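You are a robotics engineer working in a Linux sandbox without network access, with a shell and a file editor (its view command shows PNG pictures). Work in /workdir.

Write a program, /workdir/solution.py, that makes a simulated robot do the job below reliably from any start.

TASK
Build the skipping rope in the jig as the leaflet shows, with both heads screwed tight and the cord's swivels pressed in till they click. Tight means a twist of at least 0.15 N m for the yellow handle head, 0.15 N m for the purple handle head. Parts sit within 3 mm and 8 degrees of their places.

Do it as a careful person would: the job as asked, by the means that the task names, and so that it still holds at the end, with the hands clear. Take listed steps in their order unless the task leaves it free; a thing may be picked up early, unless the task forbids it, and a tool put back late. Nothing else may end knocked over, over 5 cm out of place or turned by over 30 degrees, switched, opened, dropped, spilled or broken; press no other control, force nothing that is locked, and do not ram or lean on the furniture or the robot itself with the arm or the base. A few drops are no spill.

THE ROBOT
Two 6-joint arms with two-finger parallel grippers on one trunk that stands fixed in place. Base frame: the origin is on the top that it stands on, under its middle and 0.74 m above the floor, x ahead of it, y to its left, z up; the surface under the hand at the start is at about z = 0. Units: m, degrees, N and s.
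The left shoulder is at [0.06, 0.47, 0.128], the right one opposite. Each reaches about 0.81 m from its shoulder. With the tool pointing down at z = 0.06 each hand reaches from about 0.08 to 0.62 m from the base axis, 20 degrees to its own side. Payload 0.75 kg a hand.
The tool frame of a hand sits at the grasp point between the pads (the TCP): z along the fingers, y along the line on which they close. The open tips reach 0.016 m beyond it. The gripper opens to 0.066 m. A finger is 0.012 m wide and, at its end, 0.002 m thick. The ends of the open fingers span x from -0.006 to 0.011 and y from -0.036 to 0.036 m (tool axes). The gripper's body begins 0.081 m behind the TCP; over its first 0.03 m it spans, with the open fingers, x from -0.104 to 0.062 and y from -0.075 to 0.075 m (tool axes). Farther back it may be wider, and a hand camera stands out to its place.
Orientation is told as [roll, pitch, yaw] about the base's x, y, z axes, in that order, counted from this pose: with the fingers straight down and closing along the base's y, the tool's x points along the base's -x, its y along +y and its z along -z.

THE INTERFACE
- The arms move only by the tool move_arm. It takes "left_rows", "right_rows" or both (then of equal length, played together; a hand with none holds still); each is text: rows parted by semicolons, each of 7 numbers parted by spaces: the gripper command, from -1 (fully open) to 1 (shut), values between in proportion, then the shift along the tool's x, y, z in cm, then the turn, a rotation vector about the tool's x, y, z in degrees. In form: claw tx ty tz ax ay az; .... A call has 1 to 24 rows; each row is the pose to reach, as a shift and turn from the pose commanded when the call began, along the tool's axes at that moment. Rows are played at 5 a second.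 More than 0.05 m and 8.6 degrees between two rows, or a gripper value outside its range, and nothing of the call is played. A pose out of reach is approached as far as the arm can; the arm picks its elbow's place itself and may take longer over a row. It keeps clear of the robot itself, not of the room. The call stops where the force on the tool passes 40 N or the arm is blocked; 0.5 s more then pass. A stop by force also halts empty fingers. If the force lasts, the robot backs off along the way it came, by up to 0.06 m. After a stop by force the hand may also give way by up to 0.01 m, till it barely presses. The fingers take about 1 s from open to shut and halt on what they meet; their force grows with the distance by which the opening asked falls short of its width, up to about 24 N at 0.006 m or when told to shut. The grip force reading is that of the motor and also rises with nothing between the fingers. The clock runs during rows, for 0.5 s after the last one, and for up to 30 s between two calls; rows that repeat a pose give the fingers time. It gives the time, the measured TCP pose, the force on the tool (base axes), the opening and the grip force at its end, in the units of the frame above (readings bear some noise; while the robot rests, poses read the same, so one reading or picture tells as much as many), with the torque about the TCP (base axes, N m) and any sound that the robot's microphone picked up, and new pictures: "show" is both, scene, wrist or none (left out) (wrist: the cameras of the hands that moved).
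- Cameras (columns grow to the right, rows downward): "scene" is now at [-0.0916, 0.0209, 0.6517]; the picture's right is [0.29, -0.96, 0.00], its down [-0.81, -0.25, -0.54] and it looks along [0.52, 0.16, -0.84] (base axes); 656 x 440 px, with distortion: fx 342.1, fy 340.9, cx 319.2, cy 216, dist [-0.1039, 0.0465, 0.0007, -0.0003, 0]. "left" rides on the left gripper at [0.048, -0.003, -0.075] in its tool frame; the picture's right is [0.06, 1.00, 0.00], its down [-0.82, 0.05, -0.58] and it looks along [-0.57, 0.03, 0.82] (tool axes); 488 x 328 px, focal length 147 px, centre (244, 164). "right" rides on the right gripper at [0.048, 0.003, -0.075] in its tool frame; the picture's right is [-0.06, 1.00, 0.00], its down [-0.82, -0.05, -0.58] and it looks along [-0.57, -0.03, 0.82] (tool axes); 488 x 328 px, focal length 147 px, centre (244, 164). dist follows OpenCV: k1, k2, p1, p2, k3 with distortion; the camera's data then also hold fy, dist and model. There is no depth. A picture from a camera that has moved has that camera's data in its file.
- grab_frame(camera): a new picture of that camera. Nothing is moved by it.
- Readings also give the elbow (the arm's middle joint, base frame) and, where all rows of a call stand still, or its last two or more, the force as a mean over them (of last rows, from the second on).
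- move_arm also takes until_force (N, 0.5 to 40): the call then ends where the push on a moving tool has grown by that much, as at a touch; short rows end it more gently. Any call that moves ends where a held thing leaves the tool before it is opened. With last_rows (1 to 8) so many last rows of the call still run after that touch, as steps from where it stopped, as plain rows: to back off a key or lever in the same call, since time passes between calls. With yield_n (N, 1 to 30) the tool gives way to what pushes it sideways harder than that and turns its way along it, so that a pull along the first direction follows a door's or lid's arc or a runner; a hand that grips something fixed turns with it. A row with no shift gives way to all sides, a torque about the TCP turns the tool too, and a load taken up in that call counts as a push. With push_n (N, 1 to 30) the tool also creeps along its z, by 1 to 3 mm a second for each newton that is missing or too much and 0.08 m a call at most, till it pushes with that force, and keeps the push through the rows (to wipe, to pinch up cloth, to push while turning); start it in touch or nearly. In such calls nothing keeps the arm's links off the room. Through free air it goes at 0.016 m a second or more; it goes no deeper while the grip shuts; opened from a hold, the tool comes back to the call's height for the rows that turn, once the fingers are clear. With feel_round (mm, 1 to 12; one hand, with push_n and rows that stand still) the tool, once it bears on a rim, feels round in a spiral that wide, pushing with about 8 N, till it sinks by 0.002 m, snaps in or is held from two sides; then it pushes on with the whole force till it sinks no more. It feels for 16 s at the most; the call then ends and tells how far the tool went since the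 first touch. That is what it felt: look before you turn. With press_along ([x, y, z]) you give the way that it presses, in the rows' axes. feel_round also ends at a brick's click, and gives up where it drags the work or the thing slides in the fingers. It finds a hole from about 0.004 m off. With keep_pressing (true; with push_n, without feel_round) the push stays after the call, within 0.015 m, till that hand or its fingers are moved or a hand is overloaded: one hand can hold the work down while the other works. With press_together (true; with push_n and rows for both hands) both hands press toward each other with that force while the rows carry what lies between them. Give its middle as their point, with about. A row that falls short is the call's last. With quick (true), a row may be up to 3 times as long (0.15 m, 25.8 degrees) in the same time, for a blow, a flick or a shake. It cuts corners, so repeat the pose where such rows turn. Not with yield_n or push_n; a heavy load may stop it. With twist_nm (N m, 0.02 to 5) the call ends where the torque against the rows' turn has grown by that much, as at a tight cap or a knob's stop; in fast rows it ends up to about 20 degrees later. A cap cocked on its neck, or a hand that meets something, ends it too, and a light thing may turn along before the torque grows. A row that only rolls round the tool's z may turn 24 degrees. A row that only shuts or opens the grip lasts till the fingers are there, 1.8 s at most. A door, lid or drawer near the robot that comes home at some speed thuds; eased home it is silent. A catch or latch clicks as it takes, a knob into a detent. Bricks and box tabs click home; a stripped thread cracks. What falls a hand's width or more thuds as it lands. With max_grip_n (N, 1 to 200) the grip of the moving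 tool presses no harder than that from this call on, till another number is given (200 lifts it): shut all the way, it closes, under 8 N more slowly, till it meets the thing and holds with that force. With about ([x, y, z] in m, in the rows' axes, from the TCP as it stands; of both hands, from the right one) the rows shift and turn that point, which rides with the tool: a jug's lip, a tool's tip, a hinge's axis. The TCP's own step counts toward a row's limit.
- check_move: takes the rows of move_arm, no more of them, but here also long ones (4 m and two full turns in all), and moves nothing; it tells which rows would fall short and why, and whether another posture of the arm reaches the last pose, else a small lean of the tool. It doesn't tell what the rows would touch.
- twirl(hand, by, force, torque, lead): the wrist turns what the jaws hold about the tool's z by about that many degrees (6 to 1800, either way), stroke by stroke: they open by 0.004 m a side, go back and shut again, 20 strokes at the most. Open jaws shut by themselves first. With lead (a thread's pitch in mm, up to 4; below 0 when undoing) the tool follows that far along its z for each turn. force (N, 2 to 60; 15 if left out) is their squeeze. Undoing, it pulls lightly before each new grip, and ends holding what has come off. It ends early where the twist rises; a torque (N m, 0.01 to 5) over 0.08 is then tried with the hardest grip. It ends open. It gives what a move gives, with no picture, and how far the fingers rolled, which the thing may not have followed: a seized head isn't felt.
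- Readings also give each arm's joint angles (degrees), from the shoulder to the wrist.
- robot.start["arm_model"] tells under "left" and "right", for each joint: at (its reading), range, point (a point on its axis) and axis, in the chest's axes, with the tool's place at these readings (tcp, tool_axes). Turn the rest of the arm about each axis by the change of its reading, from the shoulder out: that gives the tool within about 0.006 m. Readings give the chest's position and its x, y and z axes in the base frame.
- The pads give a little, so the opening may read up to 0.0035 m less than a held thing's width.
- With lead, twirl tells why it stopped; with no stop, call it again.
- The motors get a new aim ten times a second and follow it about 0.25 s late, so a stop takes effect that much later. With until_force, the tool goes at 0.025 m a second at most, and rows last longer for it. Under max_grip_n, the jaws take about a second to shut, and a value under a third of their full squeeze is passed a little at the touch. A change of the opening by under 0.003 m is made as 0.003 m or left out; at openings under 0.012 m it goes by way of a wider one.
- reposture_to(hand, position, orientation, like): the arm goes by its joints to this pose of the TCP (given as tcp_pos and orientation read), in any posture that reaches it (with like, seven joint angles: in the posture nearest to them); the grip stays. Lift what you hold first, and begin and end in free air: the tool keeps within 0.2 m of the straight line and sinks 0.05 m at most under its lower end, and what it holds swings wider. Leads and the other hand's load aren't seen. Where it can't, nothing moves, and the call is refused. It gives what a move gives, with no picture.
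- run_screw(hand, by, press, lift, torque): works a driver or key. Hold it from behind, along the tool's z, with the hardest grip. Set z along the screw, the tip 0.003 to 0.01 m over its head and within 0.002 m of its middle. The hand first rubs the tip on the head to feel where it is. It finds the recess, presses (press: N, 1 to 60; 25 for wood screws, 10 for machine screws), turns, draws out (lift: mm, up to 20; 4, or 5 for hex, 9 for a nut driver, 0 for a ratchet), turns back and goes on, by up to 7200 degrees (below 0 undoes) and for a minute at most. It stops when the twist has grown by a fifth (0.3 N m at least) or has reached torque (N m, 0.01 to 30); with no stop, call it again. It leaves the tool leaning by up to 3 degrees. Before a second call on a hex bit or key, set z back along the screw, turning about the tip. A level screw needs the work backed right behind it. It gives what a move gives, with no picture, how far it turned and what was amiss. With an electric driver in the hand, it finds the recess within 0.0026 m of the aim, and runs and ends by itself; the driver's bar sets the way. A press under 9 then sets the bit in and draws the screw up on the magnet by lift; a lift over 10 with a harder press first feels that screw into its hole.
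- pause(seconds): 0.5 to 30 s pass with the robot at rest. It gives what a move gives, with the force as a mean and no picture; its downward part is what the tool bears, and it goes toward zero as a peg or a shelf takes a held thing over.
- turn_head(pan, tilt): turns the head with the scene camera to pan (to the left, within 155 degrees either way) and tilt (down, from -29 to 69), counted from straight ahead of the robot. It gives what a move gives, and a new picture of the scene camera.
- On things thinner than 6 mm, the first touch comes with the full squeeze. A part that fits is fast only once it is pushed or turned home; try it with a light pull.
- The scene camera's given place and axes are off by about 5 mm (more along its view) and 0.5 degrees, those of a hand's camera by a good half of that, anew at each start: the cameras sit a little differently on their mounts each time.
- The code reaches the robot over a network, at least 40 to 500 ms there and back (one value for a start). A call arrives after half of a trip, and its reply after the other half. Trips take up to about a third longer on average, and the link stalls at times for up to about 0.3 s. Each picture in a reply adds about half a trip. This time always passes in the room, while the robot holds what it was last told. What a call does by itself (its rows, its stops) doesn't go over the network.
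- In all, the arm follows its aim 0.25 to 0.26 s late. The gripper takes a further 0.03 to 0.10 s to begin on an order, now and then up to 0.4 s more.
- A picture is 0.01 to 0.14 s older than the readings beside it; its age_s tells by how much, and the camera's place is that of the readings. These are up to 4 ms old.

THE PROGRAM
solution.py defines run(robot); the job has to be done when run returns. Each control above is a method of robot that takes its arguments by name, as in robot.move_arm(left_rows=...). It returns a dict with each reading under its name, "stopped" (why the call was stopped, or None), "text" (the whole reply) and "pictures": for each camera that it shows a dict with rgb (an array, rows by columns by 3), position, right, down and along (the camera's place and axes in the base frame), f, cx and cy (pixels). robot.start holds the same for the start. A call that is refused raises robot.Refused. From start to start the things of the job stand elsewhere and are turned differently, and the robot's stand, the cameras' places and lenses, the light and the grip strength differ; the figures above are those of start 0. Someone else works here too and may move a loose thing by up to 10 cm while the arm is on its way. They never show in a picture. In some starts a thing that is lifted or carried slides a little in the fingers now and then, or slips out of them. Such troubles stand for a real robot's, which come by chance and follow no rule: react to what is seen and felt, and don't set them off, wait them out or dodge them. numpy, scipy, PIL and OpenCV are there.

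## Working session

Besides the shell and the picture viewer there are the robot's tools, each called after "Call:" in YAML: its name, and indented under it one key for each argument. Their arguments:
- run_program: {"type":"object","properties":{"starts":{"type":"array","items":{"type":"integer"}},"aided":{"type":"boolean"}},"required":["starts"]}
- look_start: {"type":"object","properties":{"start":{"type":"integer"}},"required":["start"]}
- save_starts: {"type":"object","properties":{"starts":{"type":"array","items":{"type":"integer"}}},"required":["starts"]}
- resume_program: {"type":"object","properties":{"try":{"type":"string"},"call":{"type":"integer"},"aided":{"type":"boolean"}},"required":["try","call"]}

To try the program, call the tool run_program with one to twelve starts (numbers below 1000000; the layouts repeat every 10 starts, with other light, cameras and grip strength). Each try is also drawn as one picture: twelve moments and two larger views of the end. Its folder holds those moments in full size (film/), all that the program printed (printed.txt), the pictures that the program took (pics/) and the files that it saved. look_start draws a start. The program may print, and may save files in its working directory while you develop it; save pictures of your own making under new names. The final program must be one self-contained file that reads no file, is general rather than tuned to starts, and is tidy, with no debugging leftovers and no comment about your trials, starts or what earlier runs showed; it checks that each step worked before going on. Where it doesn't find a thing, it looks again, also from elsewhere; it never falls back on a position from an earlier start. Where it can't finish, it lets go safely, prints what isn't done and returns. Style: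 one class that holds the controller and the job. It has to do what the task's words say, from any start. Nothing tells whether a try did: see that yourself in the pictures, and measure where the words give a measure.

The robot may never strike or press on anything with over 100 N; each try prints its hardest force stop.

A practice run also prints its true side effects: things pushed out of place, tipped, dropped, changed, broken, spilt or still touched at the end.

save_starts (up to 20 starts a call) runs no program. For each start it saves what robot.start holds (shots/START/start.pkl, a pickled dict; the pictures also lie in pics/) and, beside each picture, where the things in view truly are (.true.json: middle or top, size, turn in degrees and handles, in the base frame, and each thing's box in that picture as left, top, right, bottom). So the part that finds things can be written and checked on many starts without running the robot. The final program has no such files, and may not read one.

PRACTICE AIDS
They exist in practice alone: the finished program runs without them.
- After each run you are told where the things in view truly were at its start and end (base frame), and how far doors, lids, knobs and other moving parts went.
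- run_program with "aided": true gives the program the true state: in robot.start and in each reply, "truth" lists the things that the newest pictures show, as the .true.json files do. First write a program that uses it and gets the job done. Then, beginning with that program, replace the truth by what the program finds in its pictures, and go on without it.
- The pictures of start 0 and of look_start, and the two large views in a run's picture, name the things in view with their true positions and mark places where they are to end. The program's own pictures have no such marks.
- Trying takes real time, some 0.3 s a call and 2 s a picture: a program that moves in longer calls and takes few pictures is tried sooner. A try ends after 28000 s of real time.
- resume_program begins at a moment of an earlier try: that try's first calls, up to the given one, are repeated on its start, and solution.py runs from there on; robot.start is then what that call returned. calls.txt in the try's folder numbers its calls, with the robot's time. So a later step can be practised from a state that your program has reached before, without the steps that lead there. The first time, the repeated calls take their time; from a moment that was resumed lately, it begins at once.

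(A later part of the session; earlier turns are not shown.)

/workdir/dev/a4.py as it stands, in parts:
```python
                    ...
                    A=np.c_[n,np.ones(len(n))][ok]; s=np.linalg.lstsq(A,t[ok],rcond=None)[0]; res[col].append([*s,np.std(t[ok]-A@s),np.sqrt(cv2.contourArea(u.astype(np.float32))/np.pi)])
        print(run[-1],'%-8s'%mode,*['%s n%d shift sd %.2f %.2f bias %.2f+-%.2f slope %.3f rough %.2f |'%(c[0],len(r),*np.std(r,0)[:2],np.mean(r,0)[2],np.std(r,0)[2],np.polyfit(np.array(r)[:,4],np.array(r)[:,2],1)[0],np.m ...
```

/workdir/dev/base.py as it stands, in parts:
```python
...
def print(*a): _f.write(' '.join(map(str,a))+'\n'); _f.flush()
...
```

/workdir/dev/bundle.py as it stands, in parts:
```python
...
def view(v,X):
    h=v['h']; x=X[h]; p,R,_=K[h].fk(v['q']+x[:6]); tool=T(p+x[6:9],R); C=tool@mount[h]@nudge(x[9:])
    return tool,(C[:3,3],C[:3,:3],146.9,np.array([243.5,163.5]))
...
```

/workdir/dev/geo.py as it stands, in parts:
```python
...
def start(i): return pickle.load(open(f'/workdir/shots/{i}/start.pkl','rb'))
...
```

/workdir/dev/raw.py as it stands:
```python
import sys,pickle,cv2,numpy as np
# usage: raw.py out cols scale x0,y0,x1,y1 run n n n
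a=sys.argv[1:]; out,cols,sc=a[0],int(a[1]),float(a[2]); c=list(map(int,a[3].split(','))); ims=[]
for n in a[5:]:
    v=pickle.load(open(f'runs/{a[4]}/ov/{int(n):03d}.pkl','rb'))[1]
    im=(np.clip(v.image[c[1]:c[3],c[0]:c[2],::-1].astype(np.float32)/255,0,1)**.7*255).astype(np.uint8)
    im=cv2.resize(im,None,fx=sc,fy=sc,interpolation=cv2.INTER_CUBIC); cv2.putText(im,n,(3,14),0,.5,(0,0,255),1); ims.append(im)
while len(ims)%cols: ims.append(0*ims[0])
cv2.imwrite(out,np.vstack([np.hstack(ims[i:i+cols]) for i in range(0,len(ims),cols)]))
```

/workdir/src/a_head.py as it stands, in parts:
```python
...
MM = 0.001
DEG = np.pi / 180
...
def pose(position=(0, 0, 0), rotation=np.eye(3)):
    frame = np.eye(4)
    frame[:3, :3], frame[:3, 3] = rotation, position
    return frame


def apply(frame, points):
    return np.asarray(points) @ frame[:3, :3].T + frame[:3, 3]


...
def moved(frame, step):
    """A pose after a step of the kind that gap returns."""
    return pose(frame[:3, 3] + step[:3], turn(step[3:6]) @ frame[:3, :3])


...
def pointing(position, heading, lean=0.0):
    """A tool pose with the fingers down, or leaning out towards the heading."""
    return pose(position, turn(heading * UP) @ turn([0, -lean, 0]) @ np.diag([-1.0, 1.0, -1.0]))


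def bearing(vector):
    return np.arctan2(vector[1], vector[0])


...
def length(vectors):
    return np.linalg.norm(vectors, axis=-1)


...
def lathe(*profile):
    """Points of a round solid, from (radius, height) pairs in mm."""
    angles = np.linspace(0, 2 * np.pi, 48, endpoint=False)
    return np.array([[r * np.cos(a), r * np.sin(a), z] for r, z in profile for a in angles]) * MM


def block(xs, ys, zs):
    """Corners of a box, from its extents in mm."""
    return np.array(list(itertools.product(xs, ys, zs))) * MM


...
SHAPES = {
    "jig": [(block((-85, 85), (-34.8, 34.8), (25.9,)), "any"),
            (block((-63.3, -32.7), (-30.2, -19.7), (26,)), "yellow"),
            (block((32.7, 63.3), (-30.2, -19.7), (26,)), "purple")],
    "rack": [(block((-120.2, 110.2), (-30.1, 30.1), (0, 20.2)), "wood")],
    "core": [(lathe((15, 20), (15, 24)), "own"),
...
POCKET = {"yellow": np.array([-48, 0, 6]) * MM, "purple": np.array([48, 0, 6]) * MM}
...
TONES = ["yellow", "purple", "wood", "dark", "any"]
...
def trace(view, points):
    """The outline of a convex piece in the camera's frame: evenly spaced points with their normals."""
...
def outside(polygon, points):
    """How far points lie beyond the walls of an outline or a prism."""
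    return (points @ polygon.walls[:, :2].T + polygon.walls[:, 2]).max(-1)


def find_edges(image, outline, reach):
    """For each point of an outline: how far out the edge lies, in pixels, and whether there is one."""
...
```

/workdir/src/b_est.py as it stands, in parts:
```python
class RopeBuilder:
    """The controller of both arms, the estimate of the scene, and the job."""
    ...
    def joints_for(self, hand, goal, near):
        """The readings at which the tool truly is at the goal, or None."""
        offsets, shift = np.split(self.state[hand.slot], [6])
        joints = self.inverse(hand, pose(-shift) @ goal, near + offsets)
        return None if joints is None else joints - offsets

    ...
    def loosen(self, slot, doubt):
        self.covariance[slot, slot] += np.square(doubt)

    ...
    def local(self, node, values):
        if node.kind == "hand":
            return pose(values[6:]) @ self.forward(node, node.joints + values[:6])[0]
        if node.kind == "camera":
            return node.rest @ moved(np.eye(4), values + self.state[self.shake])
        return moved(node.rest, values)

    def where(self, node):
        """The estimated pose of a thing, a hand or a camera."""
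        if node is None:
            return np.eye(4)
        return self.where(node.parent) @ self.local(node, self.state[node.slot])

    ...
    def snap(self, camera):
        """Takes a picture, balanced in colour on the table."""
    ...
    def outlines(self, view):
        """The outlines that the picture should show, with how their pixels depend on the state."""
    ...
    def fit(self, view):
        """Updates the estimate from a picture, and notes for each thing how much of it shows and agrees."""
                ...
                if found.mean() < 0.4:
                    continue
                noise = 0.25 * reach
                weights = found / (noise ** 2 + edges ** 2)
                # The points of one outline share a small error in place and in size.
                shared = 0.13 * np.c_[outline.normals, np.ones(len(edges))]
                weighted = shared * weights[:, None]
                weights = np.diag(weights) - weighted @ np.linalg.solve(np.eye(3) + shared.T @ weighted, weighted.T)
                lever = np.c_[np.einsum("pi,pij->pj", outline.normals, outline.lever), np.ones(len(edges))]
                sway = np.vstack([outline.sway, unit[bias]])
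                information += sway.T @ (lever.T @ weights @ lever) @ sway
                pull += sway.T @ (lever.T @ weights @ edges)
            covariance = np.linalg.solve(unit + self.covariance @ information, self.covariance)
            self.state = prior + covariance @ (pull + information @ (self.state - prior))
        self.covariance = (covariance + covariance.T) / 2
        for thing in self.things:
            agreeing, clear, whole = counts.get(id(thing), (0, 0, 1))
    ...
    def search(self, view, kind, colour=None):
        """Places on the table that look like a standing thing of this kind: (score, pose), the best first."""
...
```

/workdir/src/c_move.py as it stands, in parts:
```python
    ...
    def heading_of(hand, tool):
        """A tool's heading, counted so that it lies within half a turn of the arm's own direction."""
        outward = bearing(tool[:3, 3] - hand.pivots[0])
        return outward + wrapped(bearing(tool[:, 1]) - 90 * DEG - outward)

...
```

Call:
resume_program:
  try: "008_start18"
  call: 66
  aided: true

```text
start 18: the program ran to its end; ended at 226 s after 57 calls; force stops 0; side effects: nr head yellow is still touched; picture: runs/011_start18/film.png
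truly, at the start (base frame, m): yellow handle core middle [0.292, -0.102, 0.072], turned -92.0 degrees; purple handle core middle [0.294, -0.042, 0.072], turned -92.0 degrees; purple foam ring middle [0.195, 0.508, 0.009], turned -107.0 degrees; yellow foam ring middle [0.266, 0.476, 0.009], turned -101.0 degrees; purple foam ring middle [0.179, 0.195, 0.009], turned -50.0 degrees; yellow foam ring middle [0.217, 0.251, 0.009], turned -61.0 degrees; yellow foam ring middle [0.226, 0.305, 0.009], turned -107.0 degrees; purple foam ring middle [0.334, 0.406, 0.009], turned -89.0 degrees; yellow foam ring middle [0.291, 0.603, 0.009], turned -103.0 degrees; purple foam ring middle [0.352, 0.209, 0.009], turned -82.0 degrees; yellow foam ring middle [0.319, 0.533, 0.009], turned -82.0 degrees; purple foam ring middle [0.375, 0.349, 0.009], turned -68.0 degrees; skip counter middle [0.428, 0.362, 0.017], turned -85.0 degrees; yellow handle head middle [0.425, 0.303, 0.019], turned -85.0 degrees; yellow swivel middle [0.29, -0.162, 0.026], turned -92.0 degrees; purple handle head middle [0.388, 0.475, 0.019], turned -81.0 degrees
truly, at the end (base frame, m): yellow handle core middle [0.288, 0.188, 0.076], turned -90.0 degrees; purple handle core middle [0.288, 0.092, 0.076], turned -89.0 degrees; purple foam ring middle [0.195, 0.508, 0.009], turned -107.0 degrees; yellow foam ring middle [0.266, 0.476, 0.009], turned -101.0 degrees; purple foam ring middle [0.179, 0.195, 0.009], turned -50.0 degrees; yellow foam ring middle [0.217, 0.251, 0.009], turned -61.0 degrees; yellow foam ring middle [0.226, 0.305, 0.009], turned -107.0 degrees; purple foam ring middle [0.334, 0.406, 0.009], turned -89.0 degrees; yellow foam ring middle [0.291, 0.603, 0.009], turned -103.0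 degrees; purple foam ring middle [0.352, 0.209, 0.009], turned -82.0 degrees; yellow foam ring middle [0.319, 0.533, 0.009], turned -82.0 degrees; purple foam ring middle [0.375, 0.349, 0.009], turned -68.0 degrees; skip counter middle [0.429, 0.368, 0.017], turned -86.0 degrees; yellow handle head middle [0.254, 0.03, 0.28], turned -136.0 degrees; yellow swivel middle [0.29, -0.161, 0.026], turned -92.0 degrees; purple handle head middle [0.388, 0.475, 0.019], turned -81.0 degrees
```

```bash
cd /workdir && cat runs/011_start18/out.txt | tr '\n' ';' | cut -c1-1500; python3 dev/raw.py v/a.png 7 1.7 180,100,310,260 011_start18 $(ls runs/011_start18/ov/*.jpg | xargs -n1 basename | cut -c1-3)
```

```text
views yellow core;look 69 left;look 71 left;look 73 left;look 76 left;look 78 left;look 80 left;look 82 left;look 84 left;look 86 left;look 88 left;look 90 left;views yellow swivel;look 93 left;skip 0 38 0 0.0027736014162494937;look 95 left;views counter;look 99 left;look 101 left cou:0.5;look 103 left;skip 40 0 0 -0.0012373912027414669;skip -40 0 0 0.003268220519952625;views yellow head;look 106 left yhea:0.3;skip 0 25 0 -0.002945623906450784;look 108 left yhea:0.3;look 111 left cou:0.0 yhea:0.1;skip 0 0 0 0.0006999999999999923;settle 3 calls err [ 0.5 -0.3 -0.4] [0. 0.2 0.4];look 119 left cou:0.1 yhea:0.9;TRUE yellow handle core [0.288, 0.188, 0.076] yaw -90.0 tilt 0 [0.008, 0.145];TRUE yellow handle head [0.426, 0.303, 0.065] yaw -85.0 tilt 0 [0.046, 0.084];look 122 right pcor:0.6 cou:0.2 yhea:0.5;look 123 scene cou:0.4 yhea:0.6;MARK views 123;
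```

View /workdir/v/a.png

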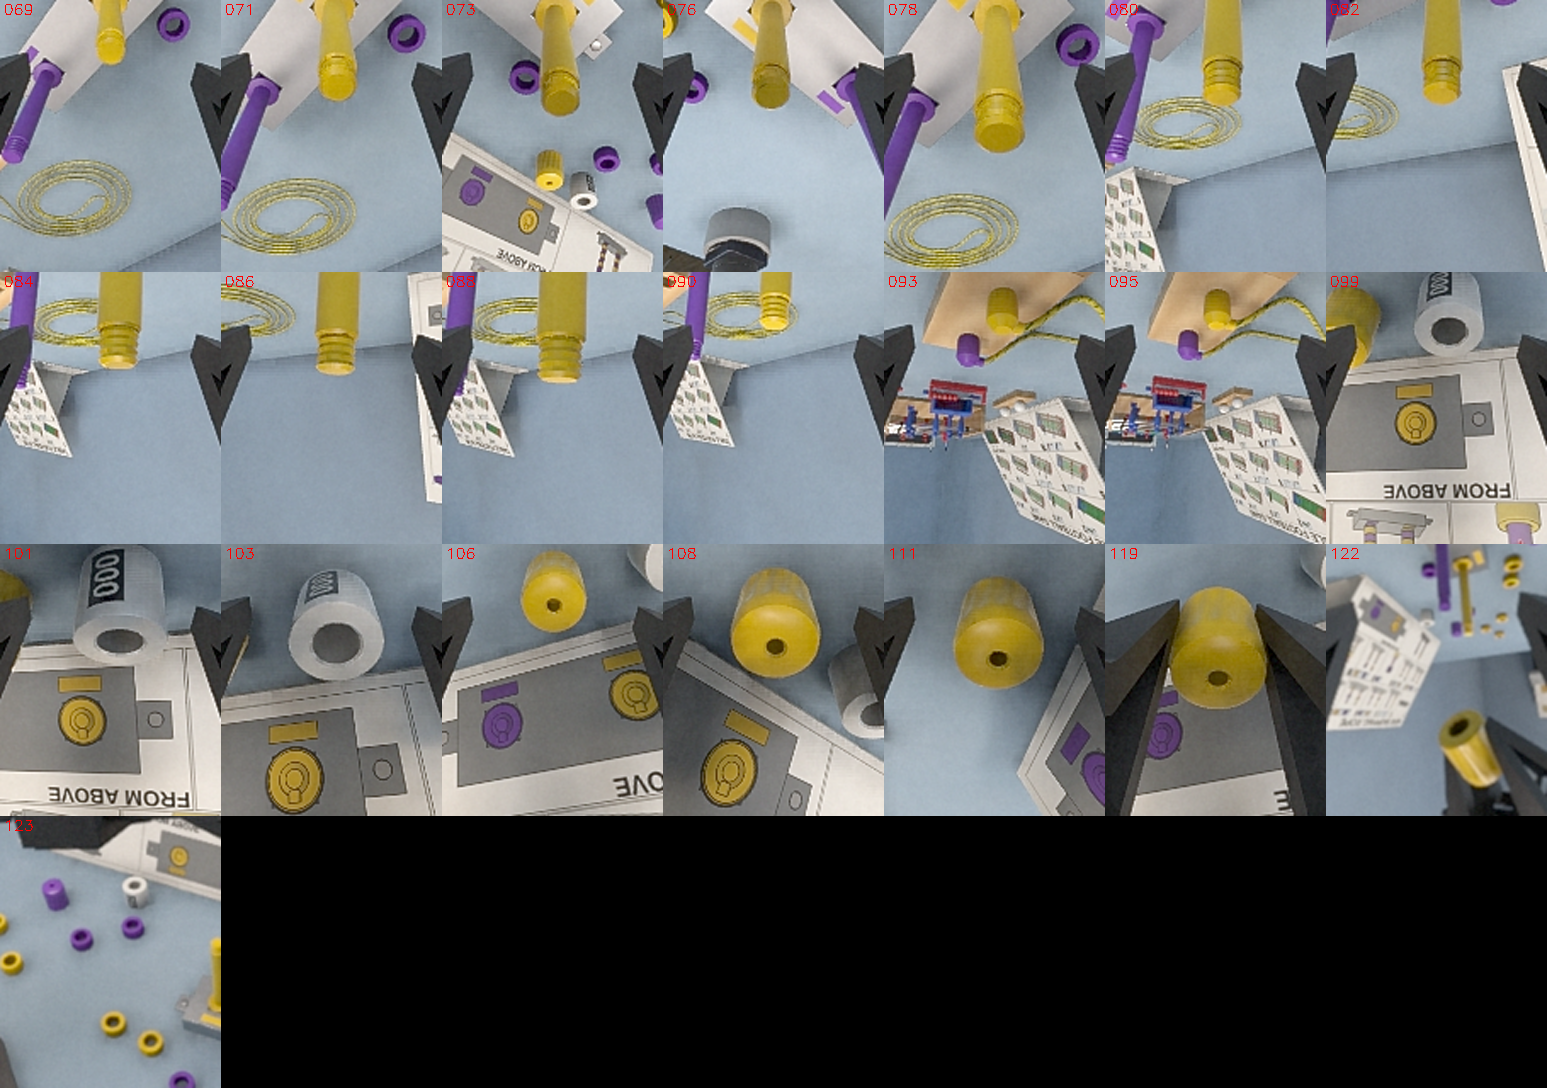

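```bash
cd /workdir && cat > dev/off.py <<'E'
import pickle,glob,sys,time,json,os
exec(''.join(open(f).read() for f in sorted(glob.glob('/workdir/src/*.py'))))
np.set_printoptions(precision=2, suppress=True, linewidth=220)
def load(run,n):
    d,v,a,k=pickle.load(open(glob.glob(f'/workdir/runs/{run}*/ov/{n:03d}.pkl')[0],'rb')); b=RopeBuilder.__new__(RopeBuilder); b.__dict__=d; v.image=v.image.astype(np.float32); return b,v
def ps(M): return f'{M[:3,3]*1e3} t{np.array([M[0,2],M[1,2]])/DEG} h{bearing(M[:,0])/DEG:.0f}'
def overlay(b,view,sc=3):
    im=cv2.resize(np.clip(view.image[...,::-1],0,255).astype(np.uint8),None,fx=sc,fy=sc,interpolation=cv2.INTER_CUBIC)
    for o in b.outlines(view):
        e,f=find_edges(view.image,o,1.5)
        for u,g in zip(o.pixels,f): cv2.circle(im,tuple(np.round((u+.5)*sc-.5).astype(int).tolist()),1,(0,255,0) if g else (0,0,255),-1)
    return im
E
cat > dev/prof.py <<'E'
exec(open('/workdir/dev/off.py').read())
from scipy.optimize import least_squares
def prof(run,ns,name,shape,p0,zmin=-1,fixz=False,fixt=False):
    D=[]
    for n in ns:
        b,v=load(run,n); t=[t for t in b.things if t.name==name][0]; b.loosen(t.slot,[.001,.001,0,0,0,0]); b.fit(v); P=[]
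        for o in b.outlines(v):
            if o.owner is t:
                e,f=find_edges(v.image,o,3.); P.append((o.pixels+o.normals*e[:,None])[f])
        D.append((b,v,t,np.vstack(P)))
    B=load(run,ns[0])[0]; hs=np.r_[B.left.slot[:6],B.left.camera.slot]; w,V=np.linalg.eigh(B.covariance[np.ix_(hs,hs)]); root=V*np.sqrt(np.abs(w))*2
    W=D[-1][0].where(D[-1][2]); m=np.array([1,1,1-fixz,1-fixt,1-fixt,0])*([MM]*3+[DEG]*3)
    def res(x,split=False):
        out=[]
        for i,(b,v,t,P) in enumerate(D):
            b.state[:]=B.state; b.state[hs]+=root@x[7:19]; b.state[b.shake]=0
            M=np.linalg.inv(b.where(v.camera))@moved(W,x[:6]*m)
            out.append(np.min([outside(trace(v,apply(M,pts)),P) for pts in shape(*x[19:])],0)-x[6])
        return out if split else np.r_[np.concatenate(out)/.6,x[7:19],x[:6]*.1,(x[19:]-p0)*.3]
    r=least_squares(res,np.r_[np.zeros(19),p0],loss='soft_l1',diff_step=None,x_scale=1.,max_nfev=40)
    print(name,'pose',r.x[:6],'bias',r.x[6].round(2),'shape',r.x[19:],'sd',np.sqrt(np.diag(np.linalg.inv(r.jac.T@r.jac)))[19:],'cal',r.x[7:19]); print(' mad',np.array([np.median(np.abs(q)) for q in res(r.x,True)]))
if __name__=='__main__':
    prof('011',[69,71,73,76,78,80,82,84,86,88,90],'yellow core',lambda r,zs,rt,zc,rc:[lathe((15,20),(15,24)),lathe((r,24),(r,zs)),lathe((rt,zs),(rt,zc),(rc,137))],[7.9,126,6.8,136,6])
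    for n in (106,108): pass
    prof('011',[106,108],'yellow head',lambda r,z1,r2,rt:[lathe((r,0),(r,z1),(r2,36.5),(rt,38))],[15.6,33,14,11],fixt=True)
    prof('009',[71,78],'yellow head',lambda r,z1,r2,rt:[lathe((r,0),(r,z1),(r2,36.5),(rt,38))],[15.6,33,14,11],fixt=True)
    b,v=load('011',69); t=b.core['yellow']; print(ps(b.where(t)),apply(b.where(t),[0,0,.137])*1e3)
    b,v=load('011',93); t=b.core['yellow']; print(ps(b.where(t)),apply(b.where(t),[0,0,.137])*1e3)
E
python3 dev/prof.py; python3 dev/raw.py v/a.png 1 7 225,120,275,175 011_start18 88; python3 dev/raw.py v/b.png 1 7 220,105,280,160 011_start18 93;  python3 dev/raw.py v/c.png 1 7 235,190,295,245 011_start18 122; python3 dev/raw.py v/d.png 1 5 210,108,280,185 011_start18 108; python3 -c "
import cv2,numpy as np
cv2.imwrite('v/a.png',np.hstack([cv2.imread(f'v/{k}.png') for k in 'abcd']))"
```

```text
yellow core pose [-1.25  0.32  0.39  0.05  0.06  0.  ] bias -0.21 shape [  7.56 124.74   6.62 136.32   5.34] sd [0.06 0.29 0.06 0.22 0.67] cal [-0.25  5.12  0.4  -1.46 -0.24 -0.32  0.05 -0.03  1.14 -0.76  0.52  0.01]
 mad [0.17 0.14 0.2  0.17 0.23 0.13 0.11 0.14 0.1  0.14 0.2 ]
yellow head pose [ 0.1  -0.38 -0.11  0.   -0.   -0.  ] bias -0.78 shape [15.79 34.56 15.5  11.  ] sd [0.3  1.59 0.31 3.33] cal [ 0.34 -7.73 -0.16 -0.12 -0.12  0.4   0.32  0.35  0.21  0.35 -0.34 -0.03]
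 mad [0.15 0.2 ]
yellow head pose [ 0.47  0.04 -1.08  0.    0.   -0.  ] bias -0.82 shape [16.29 32.35 15.35 11.  ] sd [0.32 0.83 0.31 3.33] cal [ 0.    0.    0.04 -0.    0.25  0.25 -0.04 -0.24 -0.17 -0.07 -0.36  0.01]
 mad [0.08 0.16]
[285.67 185.27   7.15] t[ 0.16 -0.39] h-90 [286.05 184.33 144.15]
[285.83 185.46   7.57] t[-0.15  0.15] h-90 [285.48 185.83 144.57]
```

View /workdir/v/a.png

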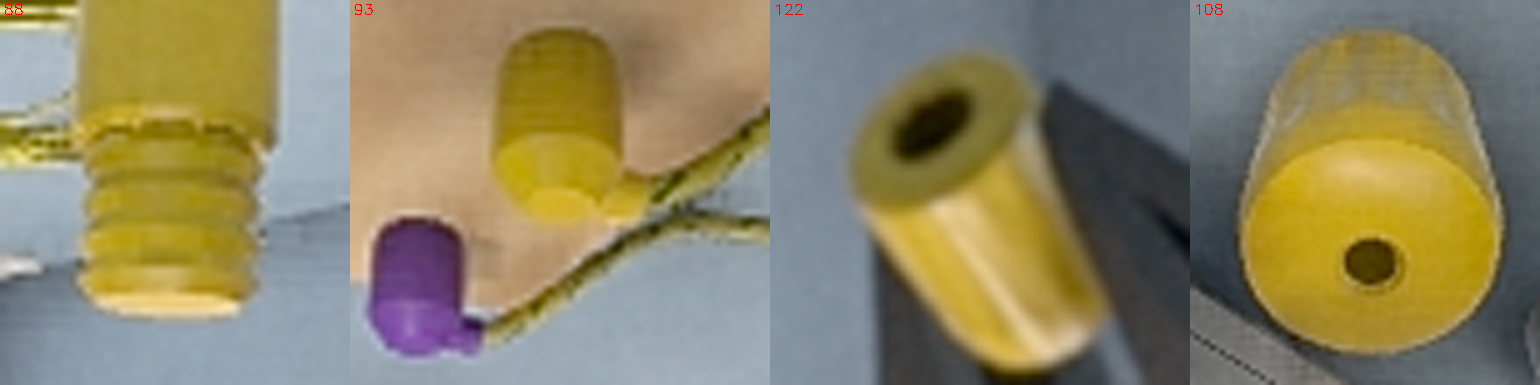

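```bash
cd /workdir && cat > dev/prof2.py <<'E'
exec(open('/workdir/dev/off.py').read())
S={'core':(lambda r,zs,rt,rf:[lathe((rf,20),(rf,24)),lathe((r,24),(r,zs)),lathe((rt,zs),(rt,136.2),(rt-1,137))],[7.5,124.7,6.6,15]),
 'ring':(lambda r,c,h:[lathe((r-c,0),(r,1.5),(r,h-1.5),(r-c,h))],[15,1.5,17]),
 'head':(lambda r0,r,z1,rt,rh,zh:[lathe((r0,0),(r,3),(r,z1),(rt,38)),lathe((rh,zh))],[15.5,15.6,34,11,2.7,38]),
 'counter':(lambda r,h,rh:[lathe((r,0),(r,h)),lathe((rh,h))],[16.2,34,9]),
 'swivel':(lambda r,z1,rt:[lathe((r-.9,9),(r,10.5),(r,z1),(rt,30))],[8.4,25.7,5]),
 'jig':(lambda x,y,h,a,c,d,e:[block((-x,x),(-y,y),(h,)),block((-a,-c),(-d,-e),(h+.1,)),block((c,a),(-d,-e),(h+.1,))],[85,34.8,25.9,63.3,32.7,30.2,19.7])}
SHAPES['core']=[(p,'own') for p in S['core'][0](*S['core'][1])]; SHAPES['head']=list(zip(S['head'][0](*S['head'][1]),('own','any')))
V=[('007',n,0) for n in (6,8,11,13,15,17)]+[('008',n,0) for n in (29,50)]+[('008',n,1) for n in (66,69,73)]+[('009',71,1),('009',78,1)]+[('011',n,1) for n in (69,71,73,76,78,80,82,84,86,88,90,93,95,99,101,103)]+[('009',111,2),('009',115,2),('008',93,3),('008',98,3)]
B=load('011',99)[0]; D=[]
def sync(b,mode):
    n=len(b.state); keep=b.state.copy(); b.state[:]=B.state[:n]; b.state[b.shake]=0
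    use=[]
    for t,u in zip(b.things,B.things):
        if (t.parent and t.parent.name)==(u.parent and u.parent.name) and not(mode>1 and t.name=='yellow core'): use.append(t)
        else: b.state[t.slot]=keep[t.slot]
    return use
for run,n,mode in V: D.append((*load(run,n),mode))
N=len(B.state); idx={}; k=N
for kind,(f,p) in S.items(): idx[kind]=np.arange(k,k+len(p)); k+=len(p)
x0=np.r_[B.state,np.concatenate([p for f,p in S.values()])]; x=x0.copy(); sd=np.r_[np.zeros(N),np.ones(k-N)]
L=B.left; sd[L.slot]=[1e-5]+[DEG]*5+[1e-6,1e-6,.005]; sd[L.camera.slot]=[.002]*3+[.3*DEG]*3; sd[L.camera.edge_bias]=.5
for t in B.things: sd[t.slot]=(np.diag(B.covariance)[t.slot]>1e-13)*np.array([.002]*3+[DEG]*3)
for it in range(5):
    H=np.zeros((k,k)); g=np.zeros(k); B.state=x[:N].copy(); R={}
    for kind in S: SHAPES[kind]=[(p,t) for p,(_,t) in zip(S[kind][0](*x[idx[kind]]),SHAPES[kind])]
    for b,v,mode in D:
        use=sync(b,mode); back=np.linalg.inv(b.where(v.camera)); Js=[];es=[]
        for o in b.outlines(v):
            t=o.owner
            if t.kind not in S or not any(t is u for u in use): continue
            bias=v.camera.edge_bias[TONES.index(o.tone)]; P=o.pixels; o.pixels=P+b.state[bias]*o.normals
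            e,f=find_edges(v.image,o,2.)
            if f.mean()<.4: continue
            M=back@b.where(t); p=x[idx[t.kind]]; dist=lambda p:np.array([outside(trace(v,apply(M,q)),P) for q in S[t.kind][0](*p)])
            d0=dist(p); i=np.abs(d0).mean(1).argmin(); J=np.zeros((len(e),k)); J[:,:len(b.state)]=np.einsum('pi,pij->pj',o.normals,o.lever)@o.sway; J[:,bias]=1
            for j in range(len(p)): J[:,idx[t.kind][j]]=-(dist(p+.05*np.eye(len(p))[j])[i]-d0[i])/.05
            w=f/(.35**2+e**2); sh=.1*np.c_[o.normals,np.ones(len(e))]; ws=sh*w[:,None]; W=np.diag(w)-ws@np.linalg.solve(np.eye(3)+sh.T@ws,ws.T)
            Js.append(J.T@W@J); es.append(J.T@W@e); R.setdefault((t.kind,int(i),o.tone,bool(length(M[:3,3])<.15)),[]).extend(e[f])
        h,gg=sum(Js),sum(es); s=b.shake; K=h[:,s]@np.linalg.inv(h[np.ix_(s,s)]+np.diag(1/np.square([.15*MM]*3+[.05*DEG]*3))); H+=h-K@h[s]; g+=gg-K@gg[s]
    C=np.linalg.solve(np.eye(k)+np.diag(sd**2)@H,np.diag(sd**2)); x=x0+C@(g+H@(x-x0))
u=np.r_[[1/DEG]*6,[1e3]*6,[1/DEG]*3]; i=np.r_[L.slot,L.camera.slot]; print(x0[i]*u,'\n',x[i]*u,x[L.camera.edge_bias])
for kind in S: print(kind,x[idx[kind]],np.sqrt(np.diag(C))[idx[kind]])
for key in sorted(R): print(key,len(R[key]),'%.2f %.2f'%(np.median(R[key]),np.median(np.abs(R[key]))),end=' | ')
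for t in B.core.values(): print(ps(B.local(t,x[t.slot])))
cv2.imwrite('/workdir/v/a.png',np.hstack([overlay(*D[i][:2],5)[500:980,1020:1420] for i in (10,12,28,30)]))
E
python3 dev/prof2.py
```

```text
[ 0.21 -0.29 -0.01 -0.46 -1.96  1.36 -8.96 -2.18 -1.33 -0.4  -0.46 -0.33 -0.2  -0.16  0.03] 
 [ 0.21  0.   -0.03 -0.43 -2.03  1.33 -8.96 -2.18 -0.07 -0.96 -0.68 -0.07 -0.17 -0.13  0.07] [-0.35 -0.09 -0.41  0.44 -0.06]
core [  7.7  124.76   6.64  15.04] [0.03 0.56 0.03 0.04]
ring [14.95  1.03 16.5 ] [0.02 0.03 0.05]
head [15.77 15.33 34.62 11.09  3.24 36.35] [0.04 0.04 0.08 0.14 0.05 0.08]
counter [16.76 32.65  8.59] [0.04 0.06 0.04]
swivel [ 8.36 25.42  5.17] [0.08 0.36 0.22]
jig [84.8  34.71 25.08 63.2  32.84 30.11 19.78] [0.07 0.05 0.07 0.08 0.07 0.05 0.05]
('core', 0, 'purple', False) 282 0.11 0.32 | ('core', 0, 'yellow', False) 319 0.02 0.25 | ('core', 1, 'purple', False) 505 0.07 0.21 | ('core', 1, 'yellow', False) 706 -0.05 0.29 | ('core', 2, 'purple', False) 92 0.00 0.24 | ('core', 2, 'yellow', False) 237 0.03 0.27 | ('counter', 0, 'any', False) 598 0.03 0.29 | ('counter', 0, 'any', True) 272 0.02 0.42 | ('counter', 1, 'any', False) 235 -0.02 0.18 | ('counter', 1, 'any', True) 131 -0.10 0.24 | ('head', 0, 'purple', False) 160 -0.08 0.32 | ('head', 0, 'purple', True) 110 -0.16 0.42 | ('head', 0, 'yellow', False) 721 -0.01 0.24 | ('head', 0, 'yellow', True) 126 0.07 0.32 | ('head', 1, 'any', False) 148 0.02 0.20 | ('head', 1, 'any', True) 32 0.02 0.17 | ('jig', 0, 'any', False) 1733 -0.02 0.18 | ('jig', 1, 'yellow', False) 454 -0.11 0.17 | ('jig', 2, 'purple', False) 359 0.13 0.20 | ('ring', 0, 'purple', False) 2284 -0.03 0.20 | ('ring', 0, 'purple', True) 694 0.04 0.21 | ('ring', 0, 'yellow', False) 1144 -0.03 0.20 | ('ring', 0, 'yellow', True) 254 -0.00 0.19 | ('swivel',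 0, 'purple', False) 112 -0.12 0.26 | ('swivel', 0, 'yellow', False) 145 0.12 0.22 | ('swivel', 0, 'yellow', True) 35 -0.06 0.24 | [47.75 -0.13  7.04] t[-0.14  0.  ] h0
[-47.98   0.01   6.85] t[ 0.01 -0.02] h0
```

View /workdir/v/a.png

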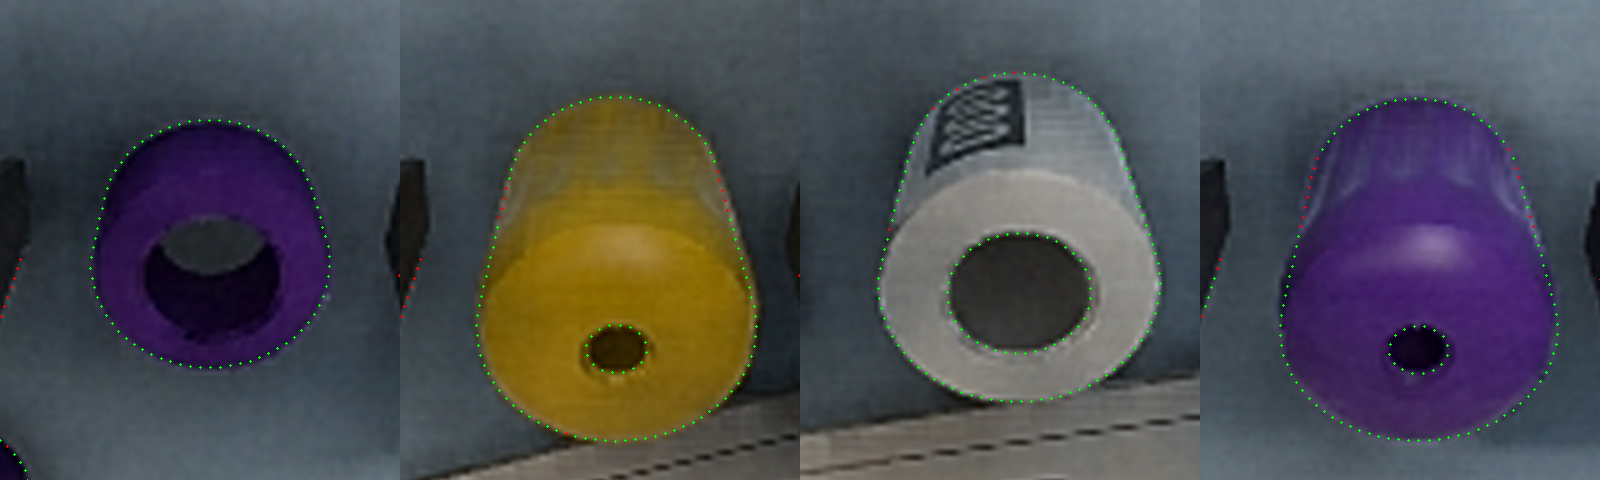

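```bash
cd /workdir && python3 - <<'E'
s=open('dev/prof2.py').read()
s=s.replace("for it in range(5):","""for t in B.core.values(): x0[t.slot[2]]=x[t.slot[2]]=.0018; sd[t.slot[2]]=1e-4
sd[idx['jig'][2]]=.03; sd[idx['ring'][2]]=.03; sd[idx['counter'][1]]=.01
for it in range(5):""")
s=s.replace("(lambda r,h,rh:[lathe((r,0),(r,h)),lathe((rh,h))],[16.2,34,9])","(lambda r,h,rh,c,zh:[lathe((r-c,0),(r,1),(r,h-1),(r-c,h)),lathe((rh,zh))],[16.7,34,8.6,1,33.5])")
s=s.replace("(lambda r,c,h:[lathe((r-c,0),(r,1.5),(r,h-1.5),(r-c,h))],[15,1.5,17])","(lambda r,c,h,d:[lathe((r-c,0),(r,1.5),(r,h-1.5),(r-d,h))],[15,1.5,17,1.5])")
s=s.replace("for key in sorted(R): print(key,len(R[key]),","for key in sorted(R): print(key[0][:2],key[1],")
open('dev/prof2.py','w').write(s)
E
python3 dev/prof2.py
```

```text
[ 0.21 -0.29 -0.01 -0.46 -1.96  1.36 -8.96 -2.18 -1.33 -0.4  -0.46 -0.33 -0.2  -0.16  0.03] 
 [ 0.21 -0.01 -0.09 -0.43 -2.02  1.33 -8.96 -2.18  0.2  -0.99 -0.73 -0.03 -0.16 -0.12  0.08] [-0.4  -0.11 -0.41  0.44 -0.18]
core [  7.73 124.77   6.65  15.07] [0.03 0.55 0.03 0.04]
ring [14.95  1.36 16.98  1.17] [0.02 0.05 0.03 0.03]
head [15.78 15.44 34.9  11.76  3.34 36.68] [0.04 0.04 0.08 0.13 0.05 0.08]
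counter [16.9  34.    8.68  0.49 33.09] [0.04 0.01 0.04 0.04 0.05]
swivel [ 8.43 25.34  5.28] [0.08 0.35 0.22]
jig [84.96 34.85 25.86 63.25 32.82 30.19 19.79] [0.07 0.05 0.03 0.08 0.06 0.05 0.05]
co 0 0.11 0.32 | co 0 0.04 0.25 | co 1 0.09 0.21 | co 1 -0.05 0.32 | co 2 0.00 0.25 | co 2 -0.00 0.27 | co 0 -0.00 0.25 | co 0 -0.05 0.25 | co 1 0.03 0.21 | co 1 -0.07 0.27 | he 0 -0.18 0.36 | he 0 -0.11 0.40 | he 0 -0.00 0.28 | he 0 0.18 0.38 | he 1 -0.00 0.23 | he 1 -0.01 0.23 | ji 0 -0.02 0.19 | ji 1 -0.09 0.16 | ji 2 0.13 0.20 | ri 0 -0.03 0.22 | ri 0 0.01 0.23 | ri 0 -0.02 0.19 | ri 0 -0.02 0.16 | sw 0 -0.12 0.27 | sw 0 0.13 0.21 | sw 0 -0.03 0.20 | [47.75 -0.16  7.79] t[-0.18 -0.03] h-0
[-47.97  -0.03   7.62] t[-0.03 -0.07] h-0
```

```bash
cd /workdir && cat > dev/t2.py <<'E'
exec(open('/workdir/dev/off.py').read())
class Fake:
    def __init__(s,st): s.start=st
    def grab_frame(s,camera): return s.start
def ik(b,h,T):
    out=bearing(T[:3,3]-h.pivots[0]); q=np.array([out*h.axes[0,2],0.3,1.2,0,1.2,(b.heading_of(h,T)-out)*np.sign(h.axes[5,2])]); return b.joints_for(h,T,q)
LAY={}
for i in range(10):
    b=RopeBuilder(Fake(pickle.load(open(f'shots/{i}/start.pkl','rb')))); v=b.snap(b.overview)
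    J,K=b.search(v,'jig')[0][1],b.search(v,'rack')[0][1]; LAY[i]=J,K
    T=[t for t in json.load(open(f'shots/{i}/pics/000_scene.true.json'))['things'] if t['name']=='yellow swivel'][0]
    p=np.array(T['centre']); o=T['yaw']+90; s=f"{i} jig {J[:2,3]} d={length(p[:2]-b.left.pivots[0][:2]):.3f} outlet {o:.0f}: "
    for al in (35,55):
        for lean in (0,20,30,40,50):
            q=ik(b,b.left,pointing(p+(0,0,.02),(o-al)*DEG,lean*DEG)@pose((0,0,-.008))); s+=' --' if q is None else ' %2.0f'%(q[2]/DEG)
        s+=' |'
    for h,col,hd in ((b.left,'purple',-50),(b.right,'purple',50)):
        for lean in (0,20,30,40):
            q=ik(b,h,pointing(apply(J,POCKET[col])+(0,0,.2),hd*DEG,lean*DEG)@pose((0,0,-.008))); s+=' --' if q is None else ' %2.0f'%(q[2]/DEG)
        s+=' |'
    print(s)
pickle.dump(LAY,open('dev/lay.pkl','wb'))
E
python3 dev/t2.py
```

```text
0 jig [0.34 0.14] d=0.615 outlet 33:  -- -- 21 29 33 | -- 39 51 59 65 | 61 86 96 106 | -- -- 39 59 |
1 jig [0.34 0.14] d=0.581 outlet -39:  33 72 84 94 102 | 33 71 83 93 100 | 59 84 95 105 | -- -- 42 61 |
2 jig [0.34 0.14] d=0.633 outlet -24:  -- 46 62 74 83 | -- 49 66 78 87 | 60 85 96 105 | -- -- 37 58 |
3 jig [0.33 0.13] d=0.698 outlet -4:  -- -- -- 34 50 | -- -- 18 49 63 | 61 85 96 105 | -- -- 45 63 |
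4 jig [0.33 0.15] d=0.691 outlet 12:  -- -- -- -- 38 | -- -- -- 47 60 | 64 88 98 108 | -- -- 36 57 |
5 jig [0.33 0.14] d=0.687 outlet 24:  -- -- -- -- -- | -- -- -- 34 48 | 61 85 96 106 | -- -- 44 62 |
6 jig [0.34 0.15] d=0.702 outlet -10:  -- -- -- 39 55 | -- -- -- 49 63 | 63 87 97 107 | -- -- 34 57 |
7 jig [0.35 0.14] d=0.643 outlet -6:  -- 26 48 60 68 | -- 39 58 71 80 | 58 84 94 104 | -- -- 35 57 |
8 jig [0.29 0.14] d=0.673 outlet -2:  -- -- 32 51 62 | -- -- 45 61 72 | 71 93 102 111 | -- -- 50 66 |
9 jig [0.34 0.14] d=0.623 outlet -24:  -- 51 66 77 86 | -- 54 70 81 90 | 60 85 96 105 | -- -- 37 58 |
```

```bash
cd /workdir && cat > dev/t3.py <<'E'
exec(open('/workdir/dev/off.py').read())
class Fake:
    def __init__(s,st): s.start=st
    def grab_frame(s,camera): return s.start
ims=[]
for cam in ('scene','left'):
  k=0
  for i in range(20):
    b=RopeBuilder(Fake(pickle.load(open(f'shots/{i}/start.pkl','rb')))); v=b.snap(b.overview if cam=='scene' else b.left.camera)
    T=[t for t in json.load(open(f'shots/{i}/pics/000_{cam}.true.json'))['things'] if 'counter' in t['name']]
    if not T or k>=10: continue
    k+=1; x0,y0,x1,y1=T[0]['box']; c=cv2.getRectSubPix(np.clip(v.image,0,255).astype(np.uint8),(50,50),((x0+x1)//2+.5,(y0+y1)//2+.5)).astype(np.float32)
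    r,g,bl=np.moveaxis(c,-1,0); lev=c.max(-1)+20; w=(r-bl)/lev
    t=np.clip((w+.125)/.1,0,1)*np.clip((.3-(c.max(-1)-c.min(-1))/lev)/.1,0,1)*np.clip((lev-75)/30,0,1)
    ims.append(cv2.resize(np.vstack([c[...,::-1],np.dstack([t*255]*3)]).astype(np.uint8),None,fx=3,fy=3,interpolation=cv2.INTER_NEAREST))
while len(ims)%10: ims.append(0*ims[0])
cv2.imwrite('v/a.png',np.vstack([np.hstack(ims[i:i+10]) for i in range(0,len(ims),10)]))
E
python3 dev/t3.py
```

```text
Traceback (most recent call last):
  File "/workdir/dev/t3.py", line 12, in <module>
    k+=1; x0,y0,x1,y1=T[0]['box']; c=cv2.getRectSubPix(np.clip(v.image,0,255).astype(np.uint8),(50,50),((x0+x1)//2+.5,(y0+y1)//2+.5)).astype(np.float32)
                      ~~~~^^^^^^^
KeyError: 'box'
```

View /workdir/v/a.png

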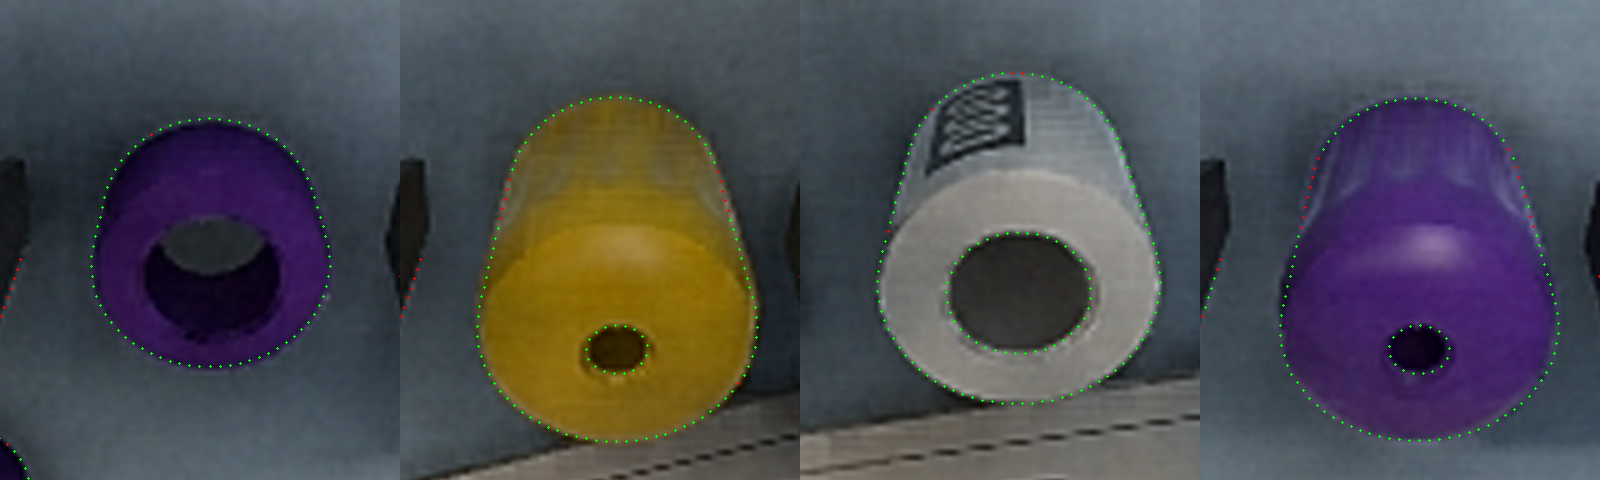

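```bash
cd /workdir && sed -i "s/if 'counter' in t\['name'\]\]/if 'counter' in t['name'] and 'box' in t]/" dev/t3.py && python3 dev/t3.py
```

```text
(no output)
```

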